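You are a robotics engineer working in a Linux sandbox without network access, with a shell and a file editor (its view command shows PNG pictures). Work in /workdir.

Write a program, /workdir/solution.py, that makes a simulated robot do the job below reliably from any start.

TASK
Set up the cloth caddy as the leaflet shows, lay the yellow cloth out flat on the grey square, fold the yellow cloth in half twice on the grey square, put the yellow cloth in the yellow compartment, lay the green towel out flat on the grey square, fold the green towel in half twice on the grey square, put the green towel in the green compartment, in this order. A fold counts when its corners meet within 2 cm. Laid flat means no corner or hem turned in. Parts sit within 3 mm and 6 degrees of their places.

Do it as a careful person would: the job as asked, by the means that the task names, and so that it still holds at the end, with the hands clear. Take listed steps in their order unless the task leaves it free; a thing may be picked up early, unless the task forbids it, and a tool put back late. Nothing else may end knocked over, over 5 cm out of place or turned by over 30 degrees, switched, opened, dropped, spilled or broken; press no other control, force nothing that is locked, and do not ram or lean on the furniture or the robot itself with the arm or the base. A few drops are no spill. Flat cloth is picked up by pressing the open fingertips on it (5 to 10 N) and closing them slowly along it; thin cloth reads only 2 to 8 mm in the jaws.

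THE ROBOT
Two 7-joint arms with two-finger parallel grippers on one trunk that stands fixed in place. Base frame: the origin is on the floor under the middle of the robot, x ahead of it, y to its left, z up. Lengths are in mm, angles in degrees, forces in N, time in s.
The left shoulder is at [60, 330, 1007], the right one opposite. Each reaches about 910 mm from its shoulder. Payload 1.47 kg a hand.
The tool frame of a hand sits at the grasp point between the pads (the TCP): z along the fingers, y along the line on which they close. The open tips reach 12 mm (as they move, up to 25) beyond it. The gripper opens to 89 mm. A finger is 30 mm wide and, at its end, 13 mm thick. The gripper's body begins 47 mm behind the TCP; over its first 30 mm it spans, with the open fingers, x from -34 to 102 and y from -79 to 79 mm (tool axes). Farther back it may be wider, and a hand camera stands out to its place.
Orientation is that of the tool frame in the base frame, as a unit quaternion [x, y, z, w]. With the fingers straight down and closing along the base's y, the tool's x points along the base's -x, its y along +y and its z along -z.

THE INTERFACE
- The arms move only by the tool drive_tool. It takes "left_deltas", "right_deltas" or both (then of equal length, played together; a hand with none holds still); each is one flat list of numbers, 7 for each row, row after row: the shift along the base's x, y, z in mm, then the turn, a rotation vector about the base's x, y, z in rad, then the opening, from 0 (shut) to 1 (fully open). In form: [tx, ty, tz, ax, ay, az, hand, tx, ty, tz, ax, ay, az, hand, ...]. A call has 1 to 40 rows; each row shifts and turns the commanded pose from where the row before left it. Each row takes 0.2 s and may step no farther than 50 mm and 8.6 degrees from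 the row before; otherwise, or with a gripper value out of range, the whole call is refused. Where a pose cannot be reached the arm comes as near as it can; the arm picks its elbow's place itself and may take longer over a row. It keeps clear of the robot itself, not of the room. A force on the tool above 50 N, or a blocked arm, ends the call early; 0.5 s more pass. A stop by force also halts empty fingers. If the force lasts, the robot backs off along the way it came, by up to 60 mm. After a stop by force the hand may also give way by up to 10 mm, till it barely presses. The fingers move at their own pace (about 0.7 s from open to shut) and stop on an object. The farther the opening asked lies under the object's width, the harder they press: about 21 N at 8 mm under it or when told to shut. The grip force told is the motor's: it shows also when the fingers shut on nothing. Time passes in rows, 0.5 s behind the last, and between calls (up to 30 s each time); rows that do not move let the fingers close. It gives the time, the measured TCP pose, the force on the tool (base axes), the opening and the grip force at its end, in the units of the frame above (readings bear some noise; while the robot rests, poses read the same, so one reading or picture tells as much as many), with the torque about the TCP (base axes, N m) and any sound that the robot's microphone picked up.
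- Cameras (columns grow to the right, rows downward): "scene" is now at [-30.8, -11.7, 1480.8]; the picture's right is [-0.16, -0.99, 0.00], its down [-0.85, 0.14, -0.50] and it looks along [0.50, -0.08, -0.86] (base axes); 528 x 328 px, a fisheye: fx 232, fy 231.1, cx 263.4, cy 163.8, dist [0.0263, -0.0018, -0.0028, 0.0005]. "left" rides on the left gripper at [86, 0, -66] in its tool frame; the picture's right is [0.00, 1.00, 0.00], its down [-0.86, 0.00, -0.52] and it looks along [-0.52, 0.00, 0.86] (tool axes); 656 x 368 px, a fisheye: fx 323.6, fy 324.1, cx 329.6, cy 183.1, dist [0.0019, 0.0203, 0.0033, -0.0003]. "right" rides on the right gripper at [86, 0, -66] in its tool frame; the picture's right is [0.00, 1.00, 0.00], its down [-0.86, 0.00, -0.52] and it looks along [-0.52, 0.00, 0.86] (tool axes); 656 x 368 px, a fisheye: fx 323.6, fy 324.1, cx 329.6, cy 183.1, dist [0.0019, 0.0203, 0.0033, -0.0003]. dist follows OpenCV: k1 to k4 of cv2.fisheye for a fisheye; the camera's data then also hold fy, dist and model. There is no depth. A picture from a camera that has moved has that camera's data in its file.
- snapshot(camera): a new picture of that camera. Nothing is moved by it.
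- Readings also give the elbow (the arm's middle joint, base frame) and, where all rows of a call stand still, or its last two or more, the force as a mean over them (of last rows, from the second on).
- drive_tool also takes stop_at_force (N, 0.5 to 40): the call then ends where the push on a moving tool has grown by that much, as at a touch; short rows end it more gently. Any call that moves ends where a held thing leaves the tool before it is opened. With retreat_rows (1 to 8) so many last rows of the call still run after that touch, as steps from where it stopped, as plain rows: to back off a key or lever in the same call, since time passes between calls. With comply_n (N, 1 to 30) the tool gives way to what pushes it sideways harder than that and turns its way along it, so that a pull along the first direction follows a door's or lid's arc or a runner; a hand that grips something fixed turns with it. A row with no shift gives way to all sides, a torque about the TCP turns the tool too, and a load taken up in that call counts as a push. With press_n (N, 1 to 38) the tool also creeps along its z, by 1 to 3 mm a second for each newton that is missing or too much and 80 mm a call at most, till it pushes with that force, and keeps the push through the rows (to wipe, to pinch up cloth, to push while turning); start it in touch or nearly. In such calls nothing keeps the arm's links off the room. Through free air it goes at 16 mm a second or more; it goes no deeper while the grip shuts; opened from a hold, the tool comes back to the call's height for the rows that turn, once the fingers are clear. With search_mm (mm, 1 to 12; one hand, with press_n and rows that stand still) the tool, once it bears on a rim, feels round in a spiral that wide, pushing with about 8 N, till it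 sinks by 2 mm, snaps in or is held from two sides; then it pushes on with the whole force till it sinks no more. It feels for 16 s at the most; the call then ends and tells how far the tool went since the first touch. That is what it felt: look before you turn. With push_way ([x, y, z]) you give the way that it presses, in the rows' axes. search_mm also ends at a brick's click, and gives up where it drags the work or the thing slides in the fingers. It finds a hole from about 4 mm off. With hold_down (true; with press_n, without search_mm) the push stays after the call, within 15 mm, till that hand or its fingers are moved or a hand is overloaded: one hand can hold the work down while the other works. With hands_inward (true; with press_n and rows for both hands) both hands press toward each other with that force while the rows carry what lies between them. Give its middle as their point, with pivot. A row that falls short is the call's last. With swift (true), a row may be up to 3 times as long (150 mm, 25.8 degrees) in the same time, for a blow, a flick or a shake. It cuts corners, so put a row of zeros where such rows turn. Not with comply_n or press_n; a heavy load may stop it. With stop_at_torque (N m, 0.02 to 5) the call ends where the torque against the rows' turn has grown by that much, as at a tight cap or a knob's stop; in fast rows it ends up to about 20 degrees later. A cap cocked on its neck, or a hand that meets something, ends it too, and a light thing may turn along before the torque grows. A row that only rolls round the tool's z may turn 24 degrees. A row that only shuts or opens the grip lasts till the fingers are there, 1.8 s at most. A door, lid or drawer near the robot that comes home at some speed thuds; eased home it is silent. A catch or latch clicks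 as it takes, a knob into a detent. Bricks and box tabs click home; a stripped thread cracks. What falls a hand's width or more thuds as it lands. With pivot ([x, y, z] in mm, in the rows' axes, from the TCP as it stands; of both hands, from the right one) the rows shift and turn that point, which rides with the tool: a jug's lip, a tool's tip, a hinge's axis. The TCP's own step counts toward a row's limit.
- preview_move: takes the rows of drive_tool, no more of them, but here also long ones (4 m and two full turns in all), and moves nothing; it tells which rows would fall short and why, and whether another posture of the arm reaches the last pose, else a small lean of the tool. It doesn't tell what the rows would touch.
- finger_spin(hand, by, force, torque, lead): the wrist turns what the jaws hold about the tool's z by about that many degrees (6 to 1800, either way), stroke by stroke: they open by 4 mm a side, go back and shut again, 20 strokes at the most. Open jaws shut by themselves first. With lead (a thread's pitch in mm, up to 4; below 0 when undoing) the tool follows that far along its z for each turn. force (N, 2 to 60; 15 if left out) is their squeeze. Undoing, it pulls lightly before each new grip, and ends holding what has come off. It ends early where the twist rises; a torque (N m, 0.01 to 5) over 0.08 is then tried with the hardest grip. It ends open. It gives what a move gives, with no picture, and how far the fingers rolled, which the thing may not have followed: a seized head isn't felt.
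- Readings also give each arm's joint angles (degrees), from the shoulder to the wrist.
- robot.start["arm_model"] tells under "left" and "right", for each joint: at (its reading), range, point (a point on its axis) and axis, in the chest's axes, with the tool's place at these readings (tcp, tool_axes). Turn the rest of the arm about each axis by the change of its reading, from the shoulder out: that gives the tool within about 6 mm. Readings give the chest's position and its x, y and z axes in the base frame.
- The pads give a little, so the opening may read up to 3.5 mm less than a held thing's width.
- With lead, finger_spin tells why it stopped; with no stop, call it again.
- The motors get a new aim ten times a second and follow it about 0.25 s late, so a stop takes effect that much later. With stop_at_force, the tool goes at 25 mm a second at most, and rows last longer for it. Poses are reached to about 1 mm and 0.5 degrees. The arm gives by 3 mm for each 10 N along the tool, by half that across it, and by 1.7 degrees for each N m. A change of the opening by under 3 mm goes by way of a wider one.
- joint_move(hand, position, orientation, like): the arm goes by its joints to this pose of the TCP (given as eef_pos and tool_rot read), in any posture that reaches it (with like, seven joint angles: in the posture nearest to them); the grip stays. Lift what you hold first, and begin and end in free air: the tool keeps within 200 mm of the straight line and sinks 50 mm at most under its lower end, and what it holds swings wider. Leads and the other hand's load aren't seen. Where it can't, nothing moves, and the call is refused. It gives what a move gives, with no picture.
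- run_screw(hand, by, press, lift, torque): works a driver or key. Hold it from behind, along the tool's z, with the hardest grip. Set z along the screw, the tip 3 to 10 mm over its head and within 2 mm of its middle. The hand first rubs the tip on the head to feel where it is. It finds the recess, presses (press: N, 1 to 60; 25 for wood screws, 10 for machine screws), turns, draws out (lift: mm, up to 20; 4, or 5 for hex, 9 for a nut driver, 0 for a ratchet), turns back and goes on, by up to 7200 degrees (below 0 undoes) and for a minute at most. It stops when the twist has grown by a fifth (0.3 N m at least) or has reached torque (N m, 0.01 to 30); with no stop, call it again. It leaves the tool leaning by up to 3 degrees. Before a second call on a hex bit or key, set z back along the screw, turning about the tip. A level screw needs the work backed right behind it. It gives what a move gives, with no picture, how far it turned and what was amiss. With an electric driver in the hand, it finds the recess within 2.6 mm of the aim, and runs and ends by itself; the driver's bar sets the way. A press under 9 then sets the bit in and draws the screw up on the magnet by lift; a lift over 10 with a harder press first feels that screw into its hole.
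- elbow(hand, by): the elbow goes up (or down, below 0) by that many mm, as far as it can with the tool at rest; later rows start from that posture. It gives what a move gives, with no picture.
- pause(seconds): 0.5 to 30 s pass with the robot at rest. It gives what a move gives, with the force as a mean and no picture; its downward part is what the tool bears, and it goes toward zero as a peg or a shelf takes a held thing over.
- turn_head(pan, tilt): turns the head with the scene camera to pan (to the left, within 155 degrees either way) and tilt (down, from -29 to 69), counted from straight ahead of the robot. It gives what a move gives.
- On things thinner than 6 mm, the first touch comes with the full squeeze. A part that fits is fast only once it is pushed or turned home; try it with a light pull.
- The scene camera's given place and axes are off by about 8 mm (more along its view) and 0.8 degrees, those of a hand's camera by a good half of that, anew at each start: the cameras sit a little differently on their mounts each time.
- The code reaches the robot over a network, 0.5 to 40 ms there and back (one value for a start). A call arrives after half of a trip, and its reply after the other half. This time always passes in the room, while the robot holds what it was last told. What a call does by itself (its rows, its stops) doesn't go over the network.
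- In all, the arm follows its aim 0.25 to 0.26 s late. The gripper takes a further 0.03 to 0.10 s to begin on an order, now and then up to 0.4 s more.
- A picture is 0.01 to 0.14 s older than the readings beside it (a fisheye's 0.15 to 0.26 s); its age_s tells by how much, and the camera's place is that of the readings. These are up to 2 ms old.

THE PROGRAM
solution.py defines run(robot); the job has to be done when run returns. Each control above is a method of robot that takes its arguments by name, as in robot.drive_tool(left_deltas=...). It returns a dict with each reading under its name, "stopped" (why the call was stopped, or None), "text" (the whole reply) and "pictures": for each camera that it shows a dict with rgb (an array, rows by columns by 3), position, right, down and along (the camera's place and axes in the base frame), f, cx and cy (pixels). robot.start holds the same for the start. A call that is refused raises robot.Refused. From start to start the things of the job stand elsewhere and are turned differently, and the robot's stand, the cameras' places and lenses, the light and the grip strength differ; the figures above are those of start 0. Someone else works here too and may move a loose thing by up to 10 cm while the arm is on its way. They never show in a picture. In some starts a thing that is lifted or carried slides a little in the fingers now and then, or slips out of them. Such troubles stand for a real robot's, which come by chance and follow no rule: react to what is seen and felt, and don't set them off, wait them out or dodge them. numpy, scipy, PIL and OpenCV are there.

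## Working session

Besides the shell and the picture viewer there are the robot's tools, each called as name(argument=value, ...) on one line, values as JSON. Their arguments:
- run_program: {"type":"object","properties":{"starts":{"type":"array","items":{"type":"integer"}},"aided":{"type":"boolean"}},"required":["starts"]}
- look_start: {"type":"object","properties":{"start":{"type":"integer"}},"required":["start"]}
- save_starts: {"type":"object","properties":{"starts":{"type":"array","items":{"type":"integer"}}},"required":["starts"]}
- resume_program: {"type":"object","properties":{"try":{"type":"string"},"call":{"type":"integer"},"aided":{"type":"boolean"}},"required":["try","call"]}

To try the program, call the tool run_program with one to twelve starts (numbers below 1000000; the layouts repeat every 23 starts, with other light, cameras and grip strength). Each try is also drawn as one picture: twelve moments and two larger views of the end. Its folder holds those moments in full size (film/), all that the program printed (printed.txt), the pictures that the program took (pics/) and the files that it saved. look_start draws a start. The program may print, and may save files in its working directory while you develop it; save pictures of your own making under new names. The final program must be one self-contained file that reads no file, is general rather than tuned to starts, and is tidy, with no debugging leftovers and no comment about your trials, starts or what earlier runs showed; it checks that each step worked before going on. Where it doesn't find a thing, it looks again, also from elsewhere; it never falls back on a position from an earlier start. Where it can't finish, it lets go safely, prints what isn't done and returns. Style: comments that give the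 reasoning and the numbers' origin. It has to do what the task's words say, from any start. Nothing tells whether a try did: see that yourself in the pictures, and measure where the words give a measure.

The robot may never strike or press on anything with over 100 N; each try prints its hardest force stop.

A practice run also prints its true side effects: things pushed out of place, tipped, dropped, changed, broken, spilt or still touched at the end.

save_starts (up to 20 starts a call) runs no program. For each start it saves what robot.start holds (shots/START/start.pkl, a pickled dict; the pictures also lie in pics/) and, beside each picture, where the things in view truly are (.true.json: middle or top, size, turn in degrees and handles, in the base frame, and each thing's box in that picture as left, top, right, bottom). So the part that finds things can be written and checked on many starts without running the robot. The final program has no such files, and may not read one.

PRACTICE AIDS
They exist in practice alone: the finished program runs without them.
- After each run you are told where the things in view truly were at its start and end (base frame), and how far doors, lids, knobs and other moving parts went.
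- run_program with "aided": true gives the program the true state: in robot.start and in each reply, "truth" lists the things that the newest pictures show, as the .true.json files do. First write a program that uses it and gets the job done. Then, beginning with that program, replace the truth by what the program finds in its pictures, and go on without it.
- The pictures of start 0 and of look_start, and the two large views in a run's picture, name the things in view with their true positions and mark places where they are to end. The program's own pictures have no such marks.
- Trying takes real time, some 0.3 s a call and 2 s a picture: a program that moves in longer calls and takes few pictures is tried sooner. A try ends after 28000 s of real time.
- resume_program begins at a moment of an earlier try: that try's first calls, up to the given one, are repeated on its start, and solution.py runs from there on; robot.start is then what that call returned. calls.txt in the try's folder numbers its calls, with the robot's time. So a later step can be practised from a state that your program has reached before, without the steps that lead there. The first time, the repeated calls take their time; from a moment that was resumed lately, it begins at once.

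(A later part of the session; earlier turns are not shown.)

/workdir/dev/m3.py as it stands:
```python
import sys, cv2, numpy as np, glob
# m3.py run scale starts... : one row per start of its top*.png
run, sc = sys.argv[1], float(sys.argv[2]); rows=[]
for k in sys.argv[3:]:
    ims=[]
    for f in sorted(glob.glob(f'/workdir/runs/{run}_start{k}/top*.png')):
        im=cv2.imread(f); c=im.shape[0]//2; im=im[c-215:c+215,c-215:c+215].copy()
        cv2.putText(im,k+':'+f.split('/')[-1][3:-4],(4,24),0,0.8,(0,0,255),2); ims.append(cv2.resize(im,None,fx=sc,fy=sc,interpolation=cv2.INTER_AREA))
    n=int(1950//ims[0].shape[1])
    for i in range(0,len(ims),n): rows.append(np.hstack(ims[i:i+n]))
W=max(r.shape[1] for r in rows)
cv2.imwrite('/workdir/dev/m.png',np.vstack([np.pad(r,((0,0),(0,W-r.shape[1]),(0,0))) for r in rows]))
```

View /workdir/dev/m.png

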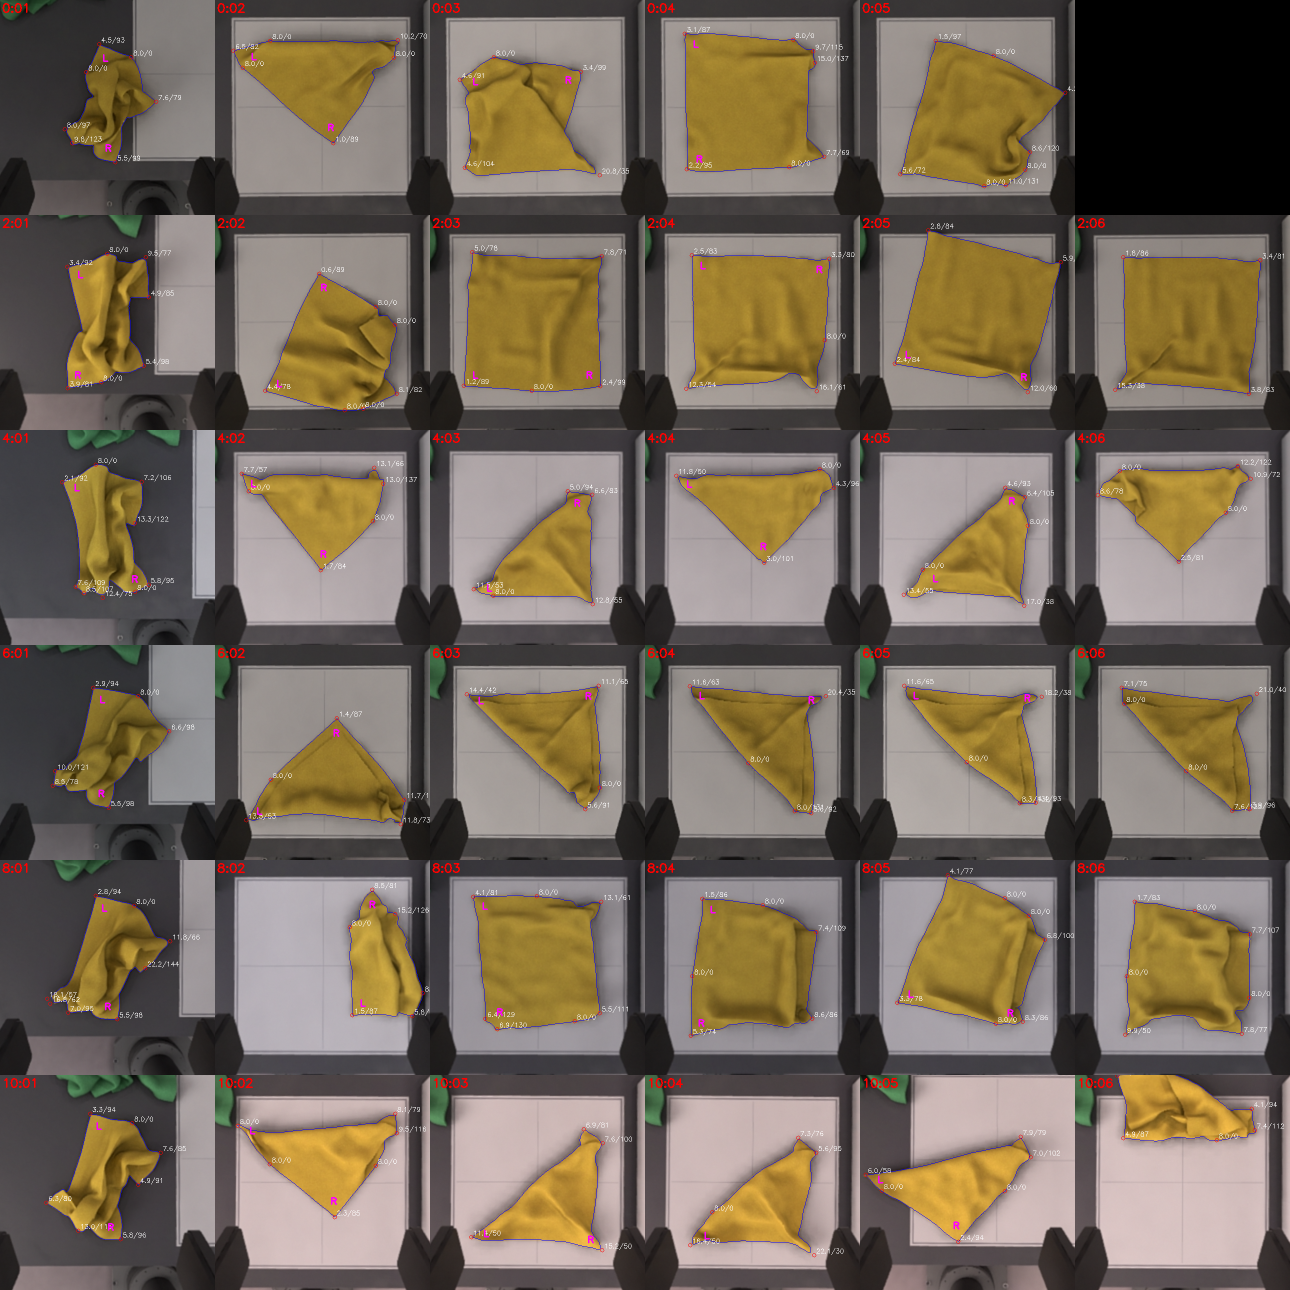

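```bash
cd /workdir; python3 dev/m3.py 014 0.5 1 3 5 7 9 11; for k in 2 8; do echo == $k; grep -v -E "refine" runs/014_start$k/log.txt | sed 's/call.*area/area/; s/centre.*sides//' | cut -c1-110; done
```

```text
== 2
yellow {'lay': 'F', 'fold': 'two', 'stow': 'across'}
look 1  area 31877  [153.3, 212.7, 153.9, 239.5] fill 0.94 seam 5423
  pair 11.35
  pinch left [627.0, 266.6, 766.3] [238.1, 0.0, -0.0] open 2.9 2.9
  swing 89.86
  pinch right [431.4, 273.6, 766.9] [319.9, 1.7, 2.8] open 3.5 1.8
SHORT right [580.0, -146.8, 1080.0] [365.6, 10.0, 15.0] [577.8, -145.3, 1074.6] 0.15 [20.9, 2.5, -5.8, 101.0, 
  way -1 turn 89.86 stretched 183.61 222.1 2.1 1.8
look 2  area 47450  [187.3, 168.9, 207.1, 255.5] fill 1.16 seam 4107
  pair 4.43
  pinch left [479.5, 34.8, 766.1] [293.0, 0.0, -0.0] open 2.6 2.6
  pinch right [673.9, -51.8, 766.3] [195.2, 0.0, 0.0] open 3.6 3.6
  way 1 turn -65.31 stretched 200.0 232.8 2.6 3.6
look 3  area 70285  [256.0, 258.9, 270.5, 265.4] fill 1.02 seam 342
  pair 4.74
  pinch left [500.3, 72.8, 766.2] [310.8, 0.0, -0.0] open 2.6 2.6
  pinch right [485.7, -143.1, 766.1] [43.6, 0.0, 0.0] open 0.0 0.0
  pinch right [475.4, -139.8, 766.4] [44.3, 0.0, 0.0] open 4.3 2.4
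  way -1 turn 0.08 stretched 200.0 223.5 2.6 2.4
look 4  area 66886  [272.3, 257.0, 254.5, 262.5] fill 0.98 seam 1274
  pair 5.77
SHORT left [714.2, 47.1, 781.6] [223.9, 4.2, -2.0] [713.9, 47.9, 774.8] 0.39 [26.0, 59.5, -4.8, 59.3, 4.7, 56.
  pinch left [715.5, 46.1, 766.4] [223.5, 4.4, -1.9] open 0.3 0.3
SHORT left [723.1, 34.9, 782.7] [220.6, 7.7, -3.5] [722.3, 34.1, 774.9] 0.28 [26.5, 59.1, -4.2, 61.1, 4.4, 51.
  pinch left [724.4, 34.4, 766.6] [220.5, 7.8, -3.5] open 0.0 0.0
  pinch left [733.4, 23.2, 767.9] [216.2, 11.4, -5.2] open 0.1 0.1
look 5  area 70590  [270.2, 259.3, 270.2, 273.0] fill 0.98 seam 942
  pair 11.2
SHORT left [539.1, 64.2, 855.0] [301.4, 0.0, -0.0] [539.1, 63.8, 848.5] 0.38 [23.8, 22.8, 5.7, 107.5, -2.8, 50
  pinch left [536.9, 68.1, 766.0] [300.9, 0.0, -0.0] open 2.7 2.5
  pinch right [486.7, -146.1, 766.0] [196.3, 0.0, 0.0] open 0.1 0.1
  pinch right [482.3, -138.3, 766.3] [38.2, 0.0, 0.0] open 3.2 3.2
  way -1 turn 12.25 stretched 200.0 225.2 2.4 3.2
look 6  area 68194  [271.2, 265.0, 262.1, 260.5] fill 0.97 seam 908
== 8
yellow {'lay': 'T', 'fold': 'two', 'stow': 'along'}
look 1  area 29434  [168.0, 184.8, 136.5, 221.5] fill 0.96 seam 4522
  pair 11.17
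  pinch left [648.5, 269.1, 766.3] [212.5, 0.0, -0.0] open 1.4 1.4
  swing 80.11
  pinch right [447.7, 261.7, 768.5] [220.1, 2.4, 3.6] open 2.9 2.9
  way 1 turn 80.11 stretched 182.46 241.5 1.0 3.2
STOP stopped in row 4 (left hand): the held thing left the tool; the commanded pose is now the measured one
SHORT right [708.0, -173.2, 882.0] [314.7, 10.0, 15.0] [710.1, -172.6, 875.9] 0.89 [10.8, 35.5, -0.8, 86.4, 18
look 2  area 26302  [14.8, 257.3, 122.0, 241.1] fill 1.59 seam 2421
  pair 10.57
  pinch left [530.9, -135.0, 767.3] [136.5, 0.0, -0.0] open 3.7 2.6
  swing -48.53
  pinch right [736.5, -150.4, 765.8] [171.4, 1.4, 0.4] open 11.8 2.8
SHORT left [580.0, 37.6, 1080.0] [45.5, 10.0, -15.0] [577.7, 40.7, 1074.5] 0.45 [-7.8, 11.8, 38.0, 93.1, 1.3, 
  way 1 turn -80.88 stretched 185.18 220.1 2.6 2.8
look 3  area 58394  [250.8, 221.7, 223.8, 249.8] fill 1.05 seam 621
  pair 10.28
SHORT left [721.2, 44.1, 782.4] [228.7, 5.5, -2.8] [720.3, 44.7, 775.4] 0.38 [14.5, 60.8, 16.3, 58.8, -16.9, 5
  pinch left [722.1, 43.2, 767.1] [228.6, 5.5, -2.4] open 2.1 2.1
  swing 42.21
  pinch right [495.9, 44.2, 768.8] [147.3, 0.0, 0.0] open 4.8 2.8
  way -1 turn 84.43 stretched 192.28 210.7 2.1 2.8
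look 4  area 55651  [234.9, 174.2, 241.5, 272.8] fill 1.07 seam 1634
  pair 7.68
  pinch left [714.8, 26.3, 767.1] [221.5, 6.7, -3.1] open 0.0 0.0
SHORT left [714.5, 26.8, 854.8] [221.5, 6.7, -3.1] [715.3, 27.8, 848.0] 0.16 [28.4, 54.0, -6.8, 57.8, 6.3, 61.
SHORT left [721.5, 9.0, 784.8] [217.5, 10.3, -5.3] [720.9, 9.3, 777.4] 0.0 [29.0, 58.8, -5.4, 62.4, 6.5, 47.5,
  pinch left [721.9, 8.9, 767.7] [217.7, 10.4, -5.0] open 0.1 0.1
  pinch left [732.0, -10.0, 767.9] [212.3, 14.5, -7.3] open 0.1 0.1
SHORT left [732.2, -9.6, 786.6] [212.6, 14.4, -7.0] [731.5, -10.6, 780.3] 0.34 [29.6, 59.6, -4.5, 62.2, 5.5, 4
look 5  area 56270  [230.5, 177.1, 242.0, 270.7] fill 1.09 seam 2077
  pair 9.67
  pinch left [550.3, 56.2, 766.2] [300.1, 0.0, -0.0] open 3.0 3.0
  pinch right [541.4, -144.5, 767.0] [51.0, 0.0, 0.0] open 0.1 0.1
  pinch right [516.6, -129.4, 767.4] [51.0, 0.0, 0.0] open 5.0 2.5
  way -1 turn 8.6 stretched 191.87 198.2 3.0 2.5
look 6  area 52983  [235.6, 199.4, 228.4, 264.8] fill 1.0 seam 2079
```

View /workdir/dev/m.png

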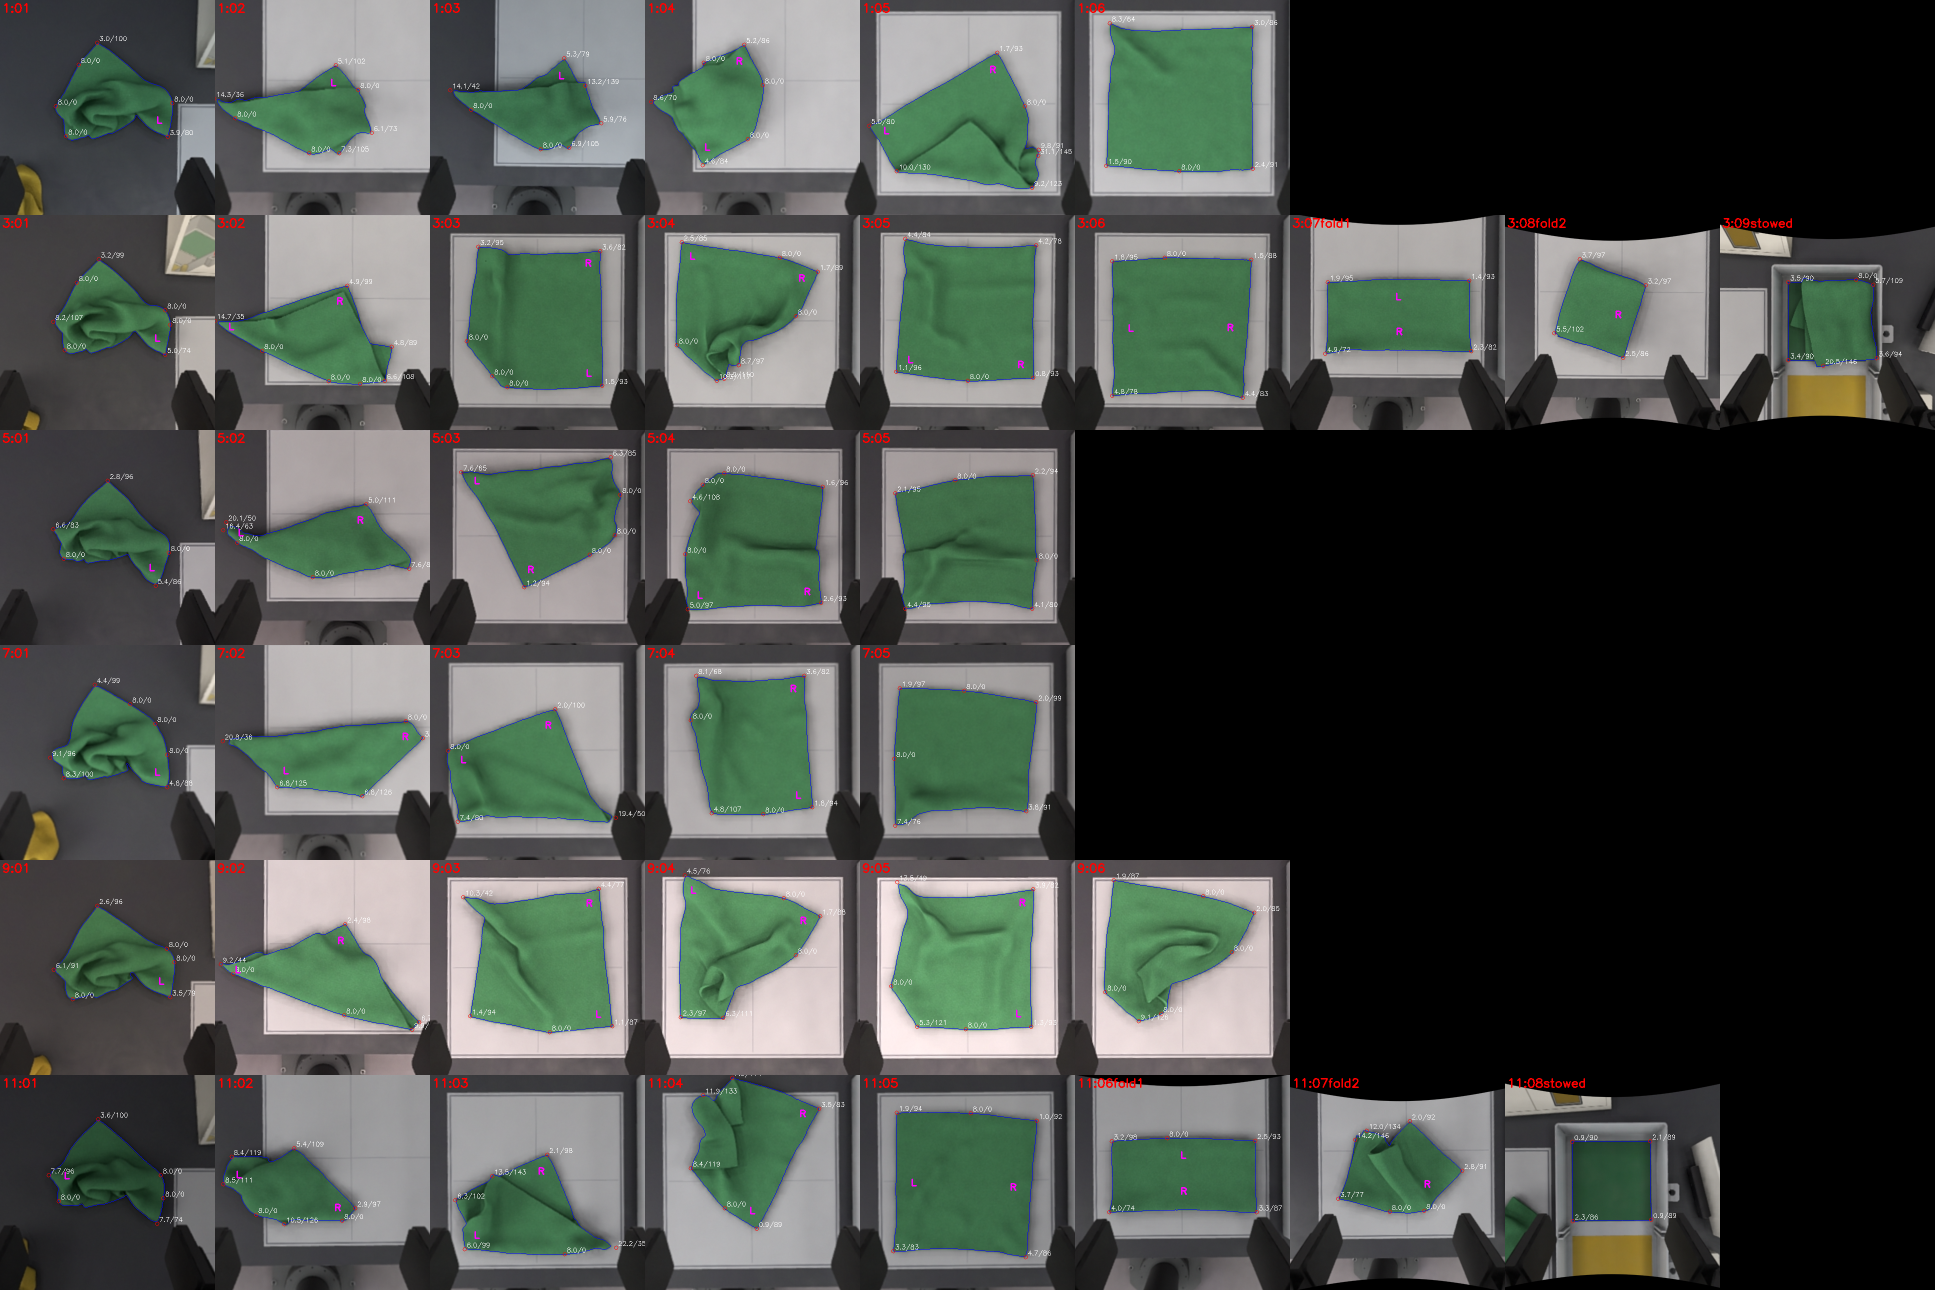

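```bash
cd /workdir; ls; ls dev; wc -l dev/*.py; cat dev/base.py
```

```text
__pycache__
dev
pics
runs
shots
solution.py
start0
base.py
cl.py
cl2.py
cl3.py
e1.py
e2.py
e3.py
e4.py
e5.py
e6.py
e7.py
e8.py
e9.py
kin.py
m.png
m2.py
m3.py
mk.sh
mont.py
o
scenes0.png
scenes1.png
summ.py
t.png
t1.py
t2.py
vis.py
xs.py
   97 dev/base.py
  109 dev/cl.py
  242 dev/cl2.py
  256 dev/cl3.py
   27 dev/e1.py
   26 dev/e2.py
   45 dev/e3.py
   17 dev/e4.py
   41 dev/e5.py
    8 dev/e6.py
   46 dev/e7.py
   22 dev/e8.py
   20 dev/e9.py
   33 dev/kin.py
   15 dev/m2.py
   12 dev/m3.py
   17 dev/mont.py
   16 dev/summ.py
    8 dev/t1.py
   16 dev/t2.py
   90 dev/vis.py
    2 dev/xs.py
 1165 total
import numpy as np, cv2, pickle, json
from scipy.spatial.transform import Rotation as Rot
L, R = 'left', 'right'
SIDE = {L: 1, R: -1}
TABLE = 740.0
def A(*v): return np.array(v, float)
def unit(v): return np.asarray(v, float) / (np.linalg.norm(v) + 1e-12)
def heading(a): return A(np.cos(np.radians(a)), np.sin(np.radians(a)), 0)
def bearing(v): return float(np.degrees(np.arctan2(v[1], v[0])))
UP = A(0, 0, 1)
def att(yaw, lean=0.0, way=0.0):
    return np.r_[yaw, lean * heading(way)[:2]]
def rot(a):
    return Rot.from_rotvec(np.radians([a[2], -a[1], 0])) * Rot.from_euler('z', a[0], degrees=True) * Rot.from_quat([0, 1, 0, 0])
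def att_of(r, near):
    z = r.apply(UP); lean = np.degrees(np.arccos(np.clip(-z[2], -1, 1)))
    a = att(0, lean, bearing(z))
    yaw = bearing(-(rot(a) * Rot.from_quat([0, 1, 0, 0]).inv()).inv().apply(r.apply(A(1, 0, 0))))
    a[0] = near + (yaw - near + 180) % 360 - 180
    return a
LOG = open('log.txt', 'a')
def log(*a):
    print(*[np.round(x, 1).tolist() if isinstance(x, np.ndarray) else round(x, 2) if isinstance(x, float) else x for x in a], file=LOG, flush=True)

class Bot:
    def __init__(s, robot):
        s.r = robot; s.last = robot.start; s.p = {}; s.a = {}; s.g = {}
        for h in (L, R):
            j = s.last[h + '_joint angles']; p = np.array(s.last[h + '_eef_pos'])
            az = bearing(p - A(60, 330 * SIDE[h], 0))
            s.a[h] = att(180 + az + SIDE[h] * j[6]); s.sync(h)
            o = s.last[h + '_opening']
            s.g[h] = 1.0 if o > 85 else 0.0 if o < 16 else o / 89
        s.n = 0; s.calls = 0
    def pos(s, h): return np.array(s.last[h + '_eef_pos'])
    def sync(s, h):
        s.p[h] = s.pos(h); s.a[h] = att_of(Rot.from_quat(s.last[h + '_tool_rot']), s.a[h][0])
    def call(s, name, **kw):
        s.calls += 1
        rep = getattr(s.r, name)(**kw)
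        if 'left_eef_pos' in rep: s.last = rep
        return rep
    def path(s, ways, step=48.0, turn=8.3, hold=0, **kw):
        """ways: list of {hand: (p, att, grip)}"""
        hands = sorted({h for w in ways for h in w}); rows = {h: [] for h in hands}
        for w in ways:
            tg = {}
            for h in hands:
                p, a, g = (list(w.get(h, ())) + [None] * 3)[:3]
                tg[h] = (s.p[h] if p is None else np.array(p, float), s.a[h] if a is None else np.array(a, float), s.g[h] if g is None else g)
            n = w.get('n', 1) if False else 1
            st = step
            n = max([1] + [int(np.ceil(np.linalg.norm(tg[h][0] - s.p[h]) / st - 1e-6)) for h in hands])
            while True:
                rs = {h: [rot(s.a[h] + (tg[h][1] - s.a[h]) * k / n) for k in range(n + 1)] for h in hands}
                dr = {h: [(rs[h][k + 1] * rs[h][k].inv()).as_rotvec() for k in range(n)] for h in hands}
                worst = max(np.degrees(np.linalg.norm(v)) for h in hands for v in dr[h])
                if worst <= turn: break
                n = max(n + 1, int(n * worst / turn))
            for h in hands:
                rows[h] += [[*((tg[h][0] - s.p[h]) / n), *v, tg[h][2]] for v in dr[h]]
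                s.p[h], s.a[h], s.g[h] = tg[h]
        for h in hands: rows[h] += [[0] * 6 + [s.g[h]]] * hold
        return s.rows(rows, **kw)
    def rows(s, rows, **kw):
        n = len(next(iter(rows.values())))
        for k in range(0, n, 40):
            rep = s.call('drive_tool', **{h + '_deltas': [float(x) for r in rows[h][k:k + 40] for x in r] for h in rows}, **kw)
            if rep['stopped']:
                if 'as much as was asked' not in rep['stopped']: log('STOP', rep['stopped'])
                break
        for h in rows:
            e = np.linalg.norm(s.pos(h) - s.p[h]); ea = np.degrees((Rot.from_quat(rep[h + '_tool_rot']) * rot(s.a[h]).inv()).magnitude())
            if (e > 6 or ea > 3) and not rep['stopped'] and 'press_n' not in kw: log('SHORT', h, s.p[h], s.a[h], s.pos(h), float(ea), rep[h + '_joint angles'])
            if rep['stopped'] or e > 6 or ea > 3: s.sync(h)
        return rep
    def go(s, **kw):
        w = {h: kw.pop(h) for h in (L, R) if h in kw}
        return s.path([w], **kw)
    def move(s, h, p=None, a=None, g=None, **kw): return s.path([{h: (p, a, g)}], **kw)
    def grip(s, h, g, n=3):
        hs = [h] if isinstance(h, str) else h
        for k in hs: s.g[k] = g
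        return s.rows({k: [[0] * 6 + [g]] * n for k in hs})
    def snap(s, cam, name=None):
        rep = s.call('snapshot', camera=cam)
        s.n += 1; s.truth = rep.get('truth', [])
        pickle.dump(dict(rep, state={k: v for k, v in s.last.items() if k not in ('pictures', 'text', 'truth')}), open(f'snap_{s.n:03d}_{name or cam}.pkl', 'wb'))
        return rep['pictures'][cam]
    def true(s, name, cam=None):
        if cam: s.snap(cam)
        for t in s.truth:
            if t['name'] == name: return t
    def corners(s, name, cam='scene'):
        t = s.true(name, cam)
        c = np.array(t['corners']); log('t=%.0f call=%d' % (s.last['time'], s.calls), 'corners', c.astype(int).tolist(), 'top', t['top_z'], 'open', s.last['left_opening'], s.last['right_opening'])
        return c
```

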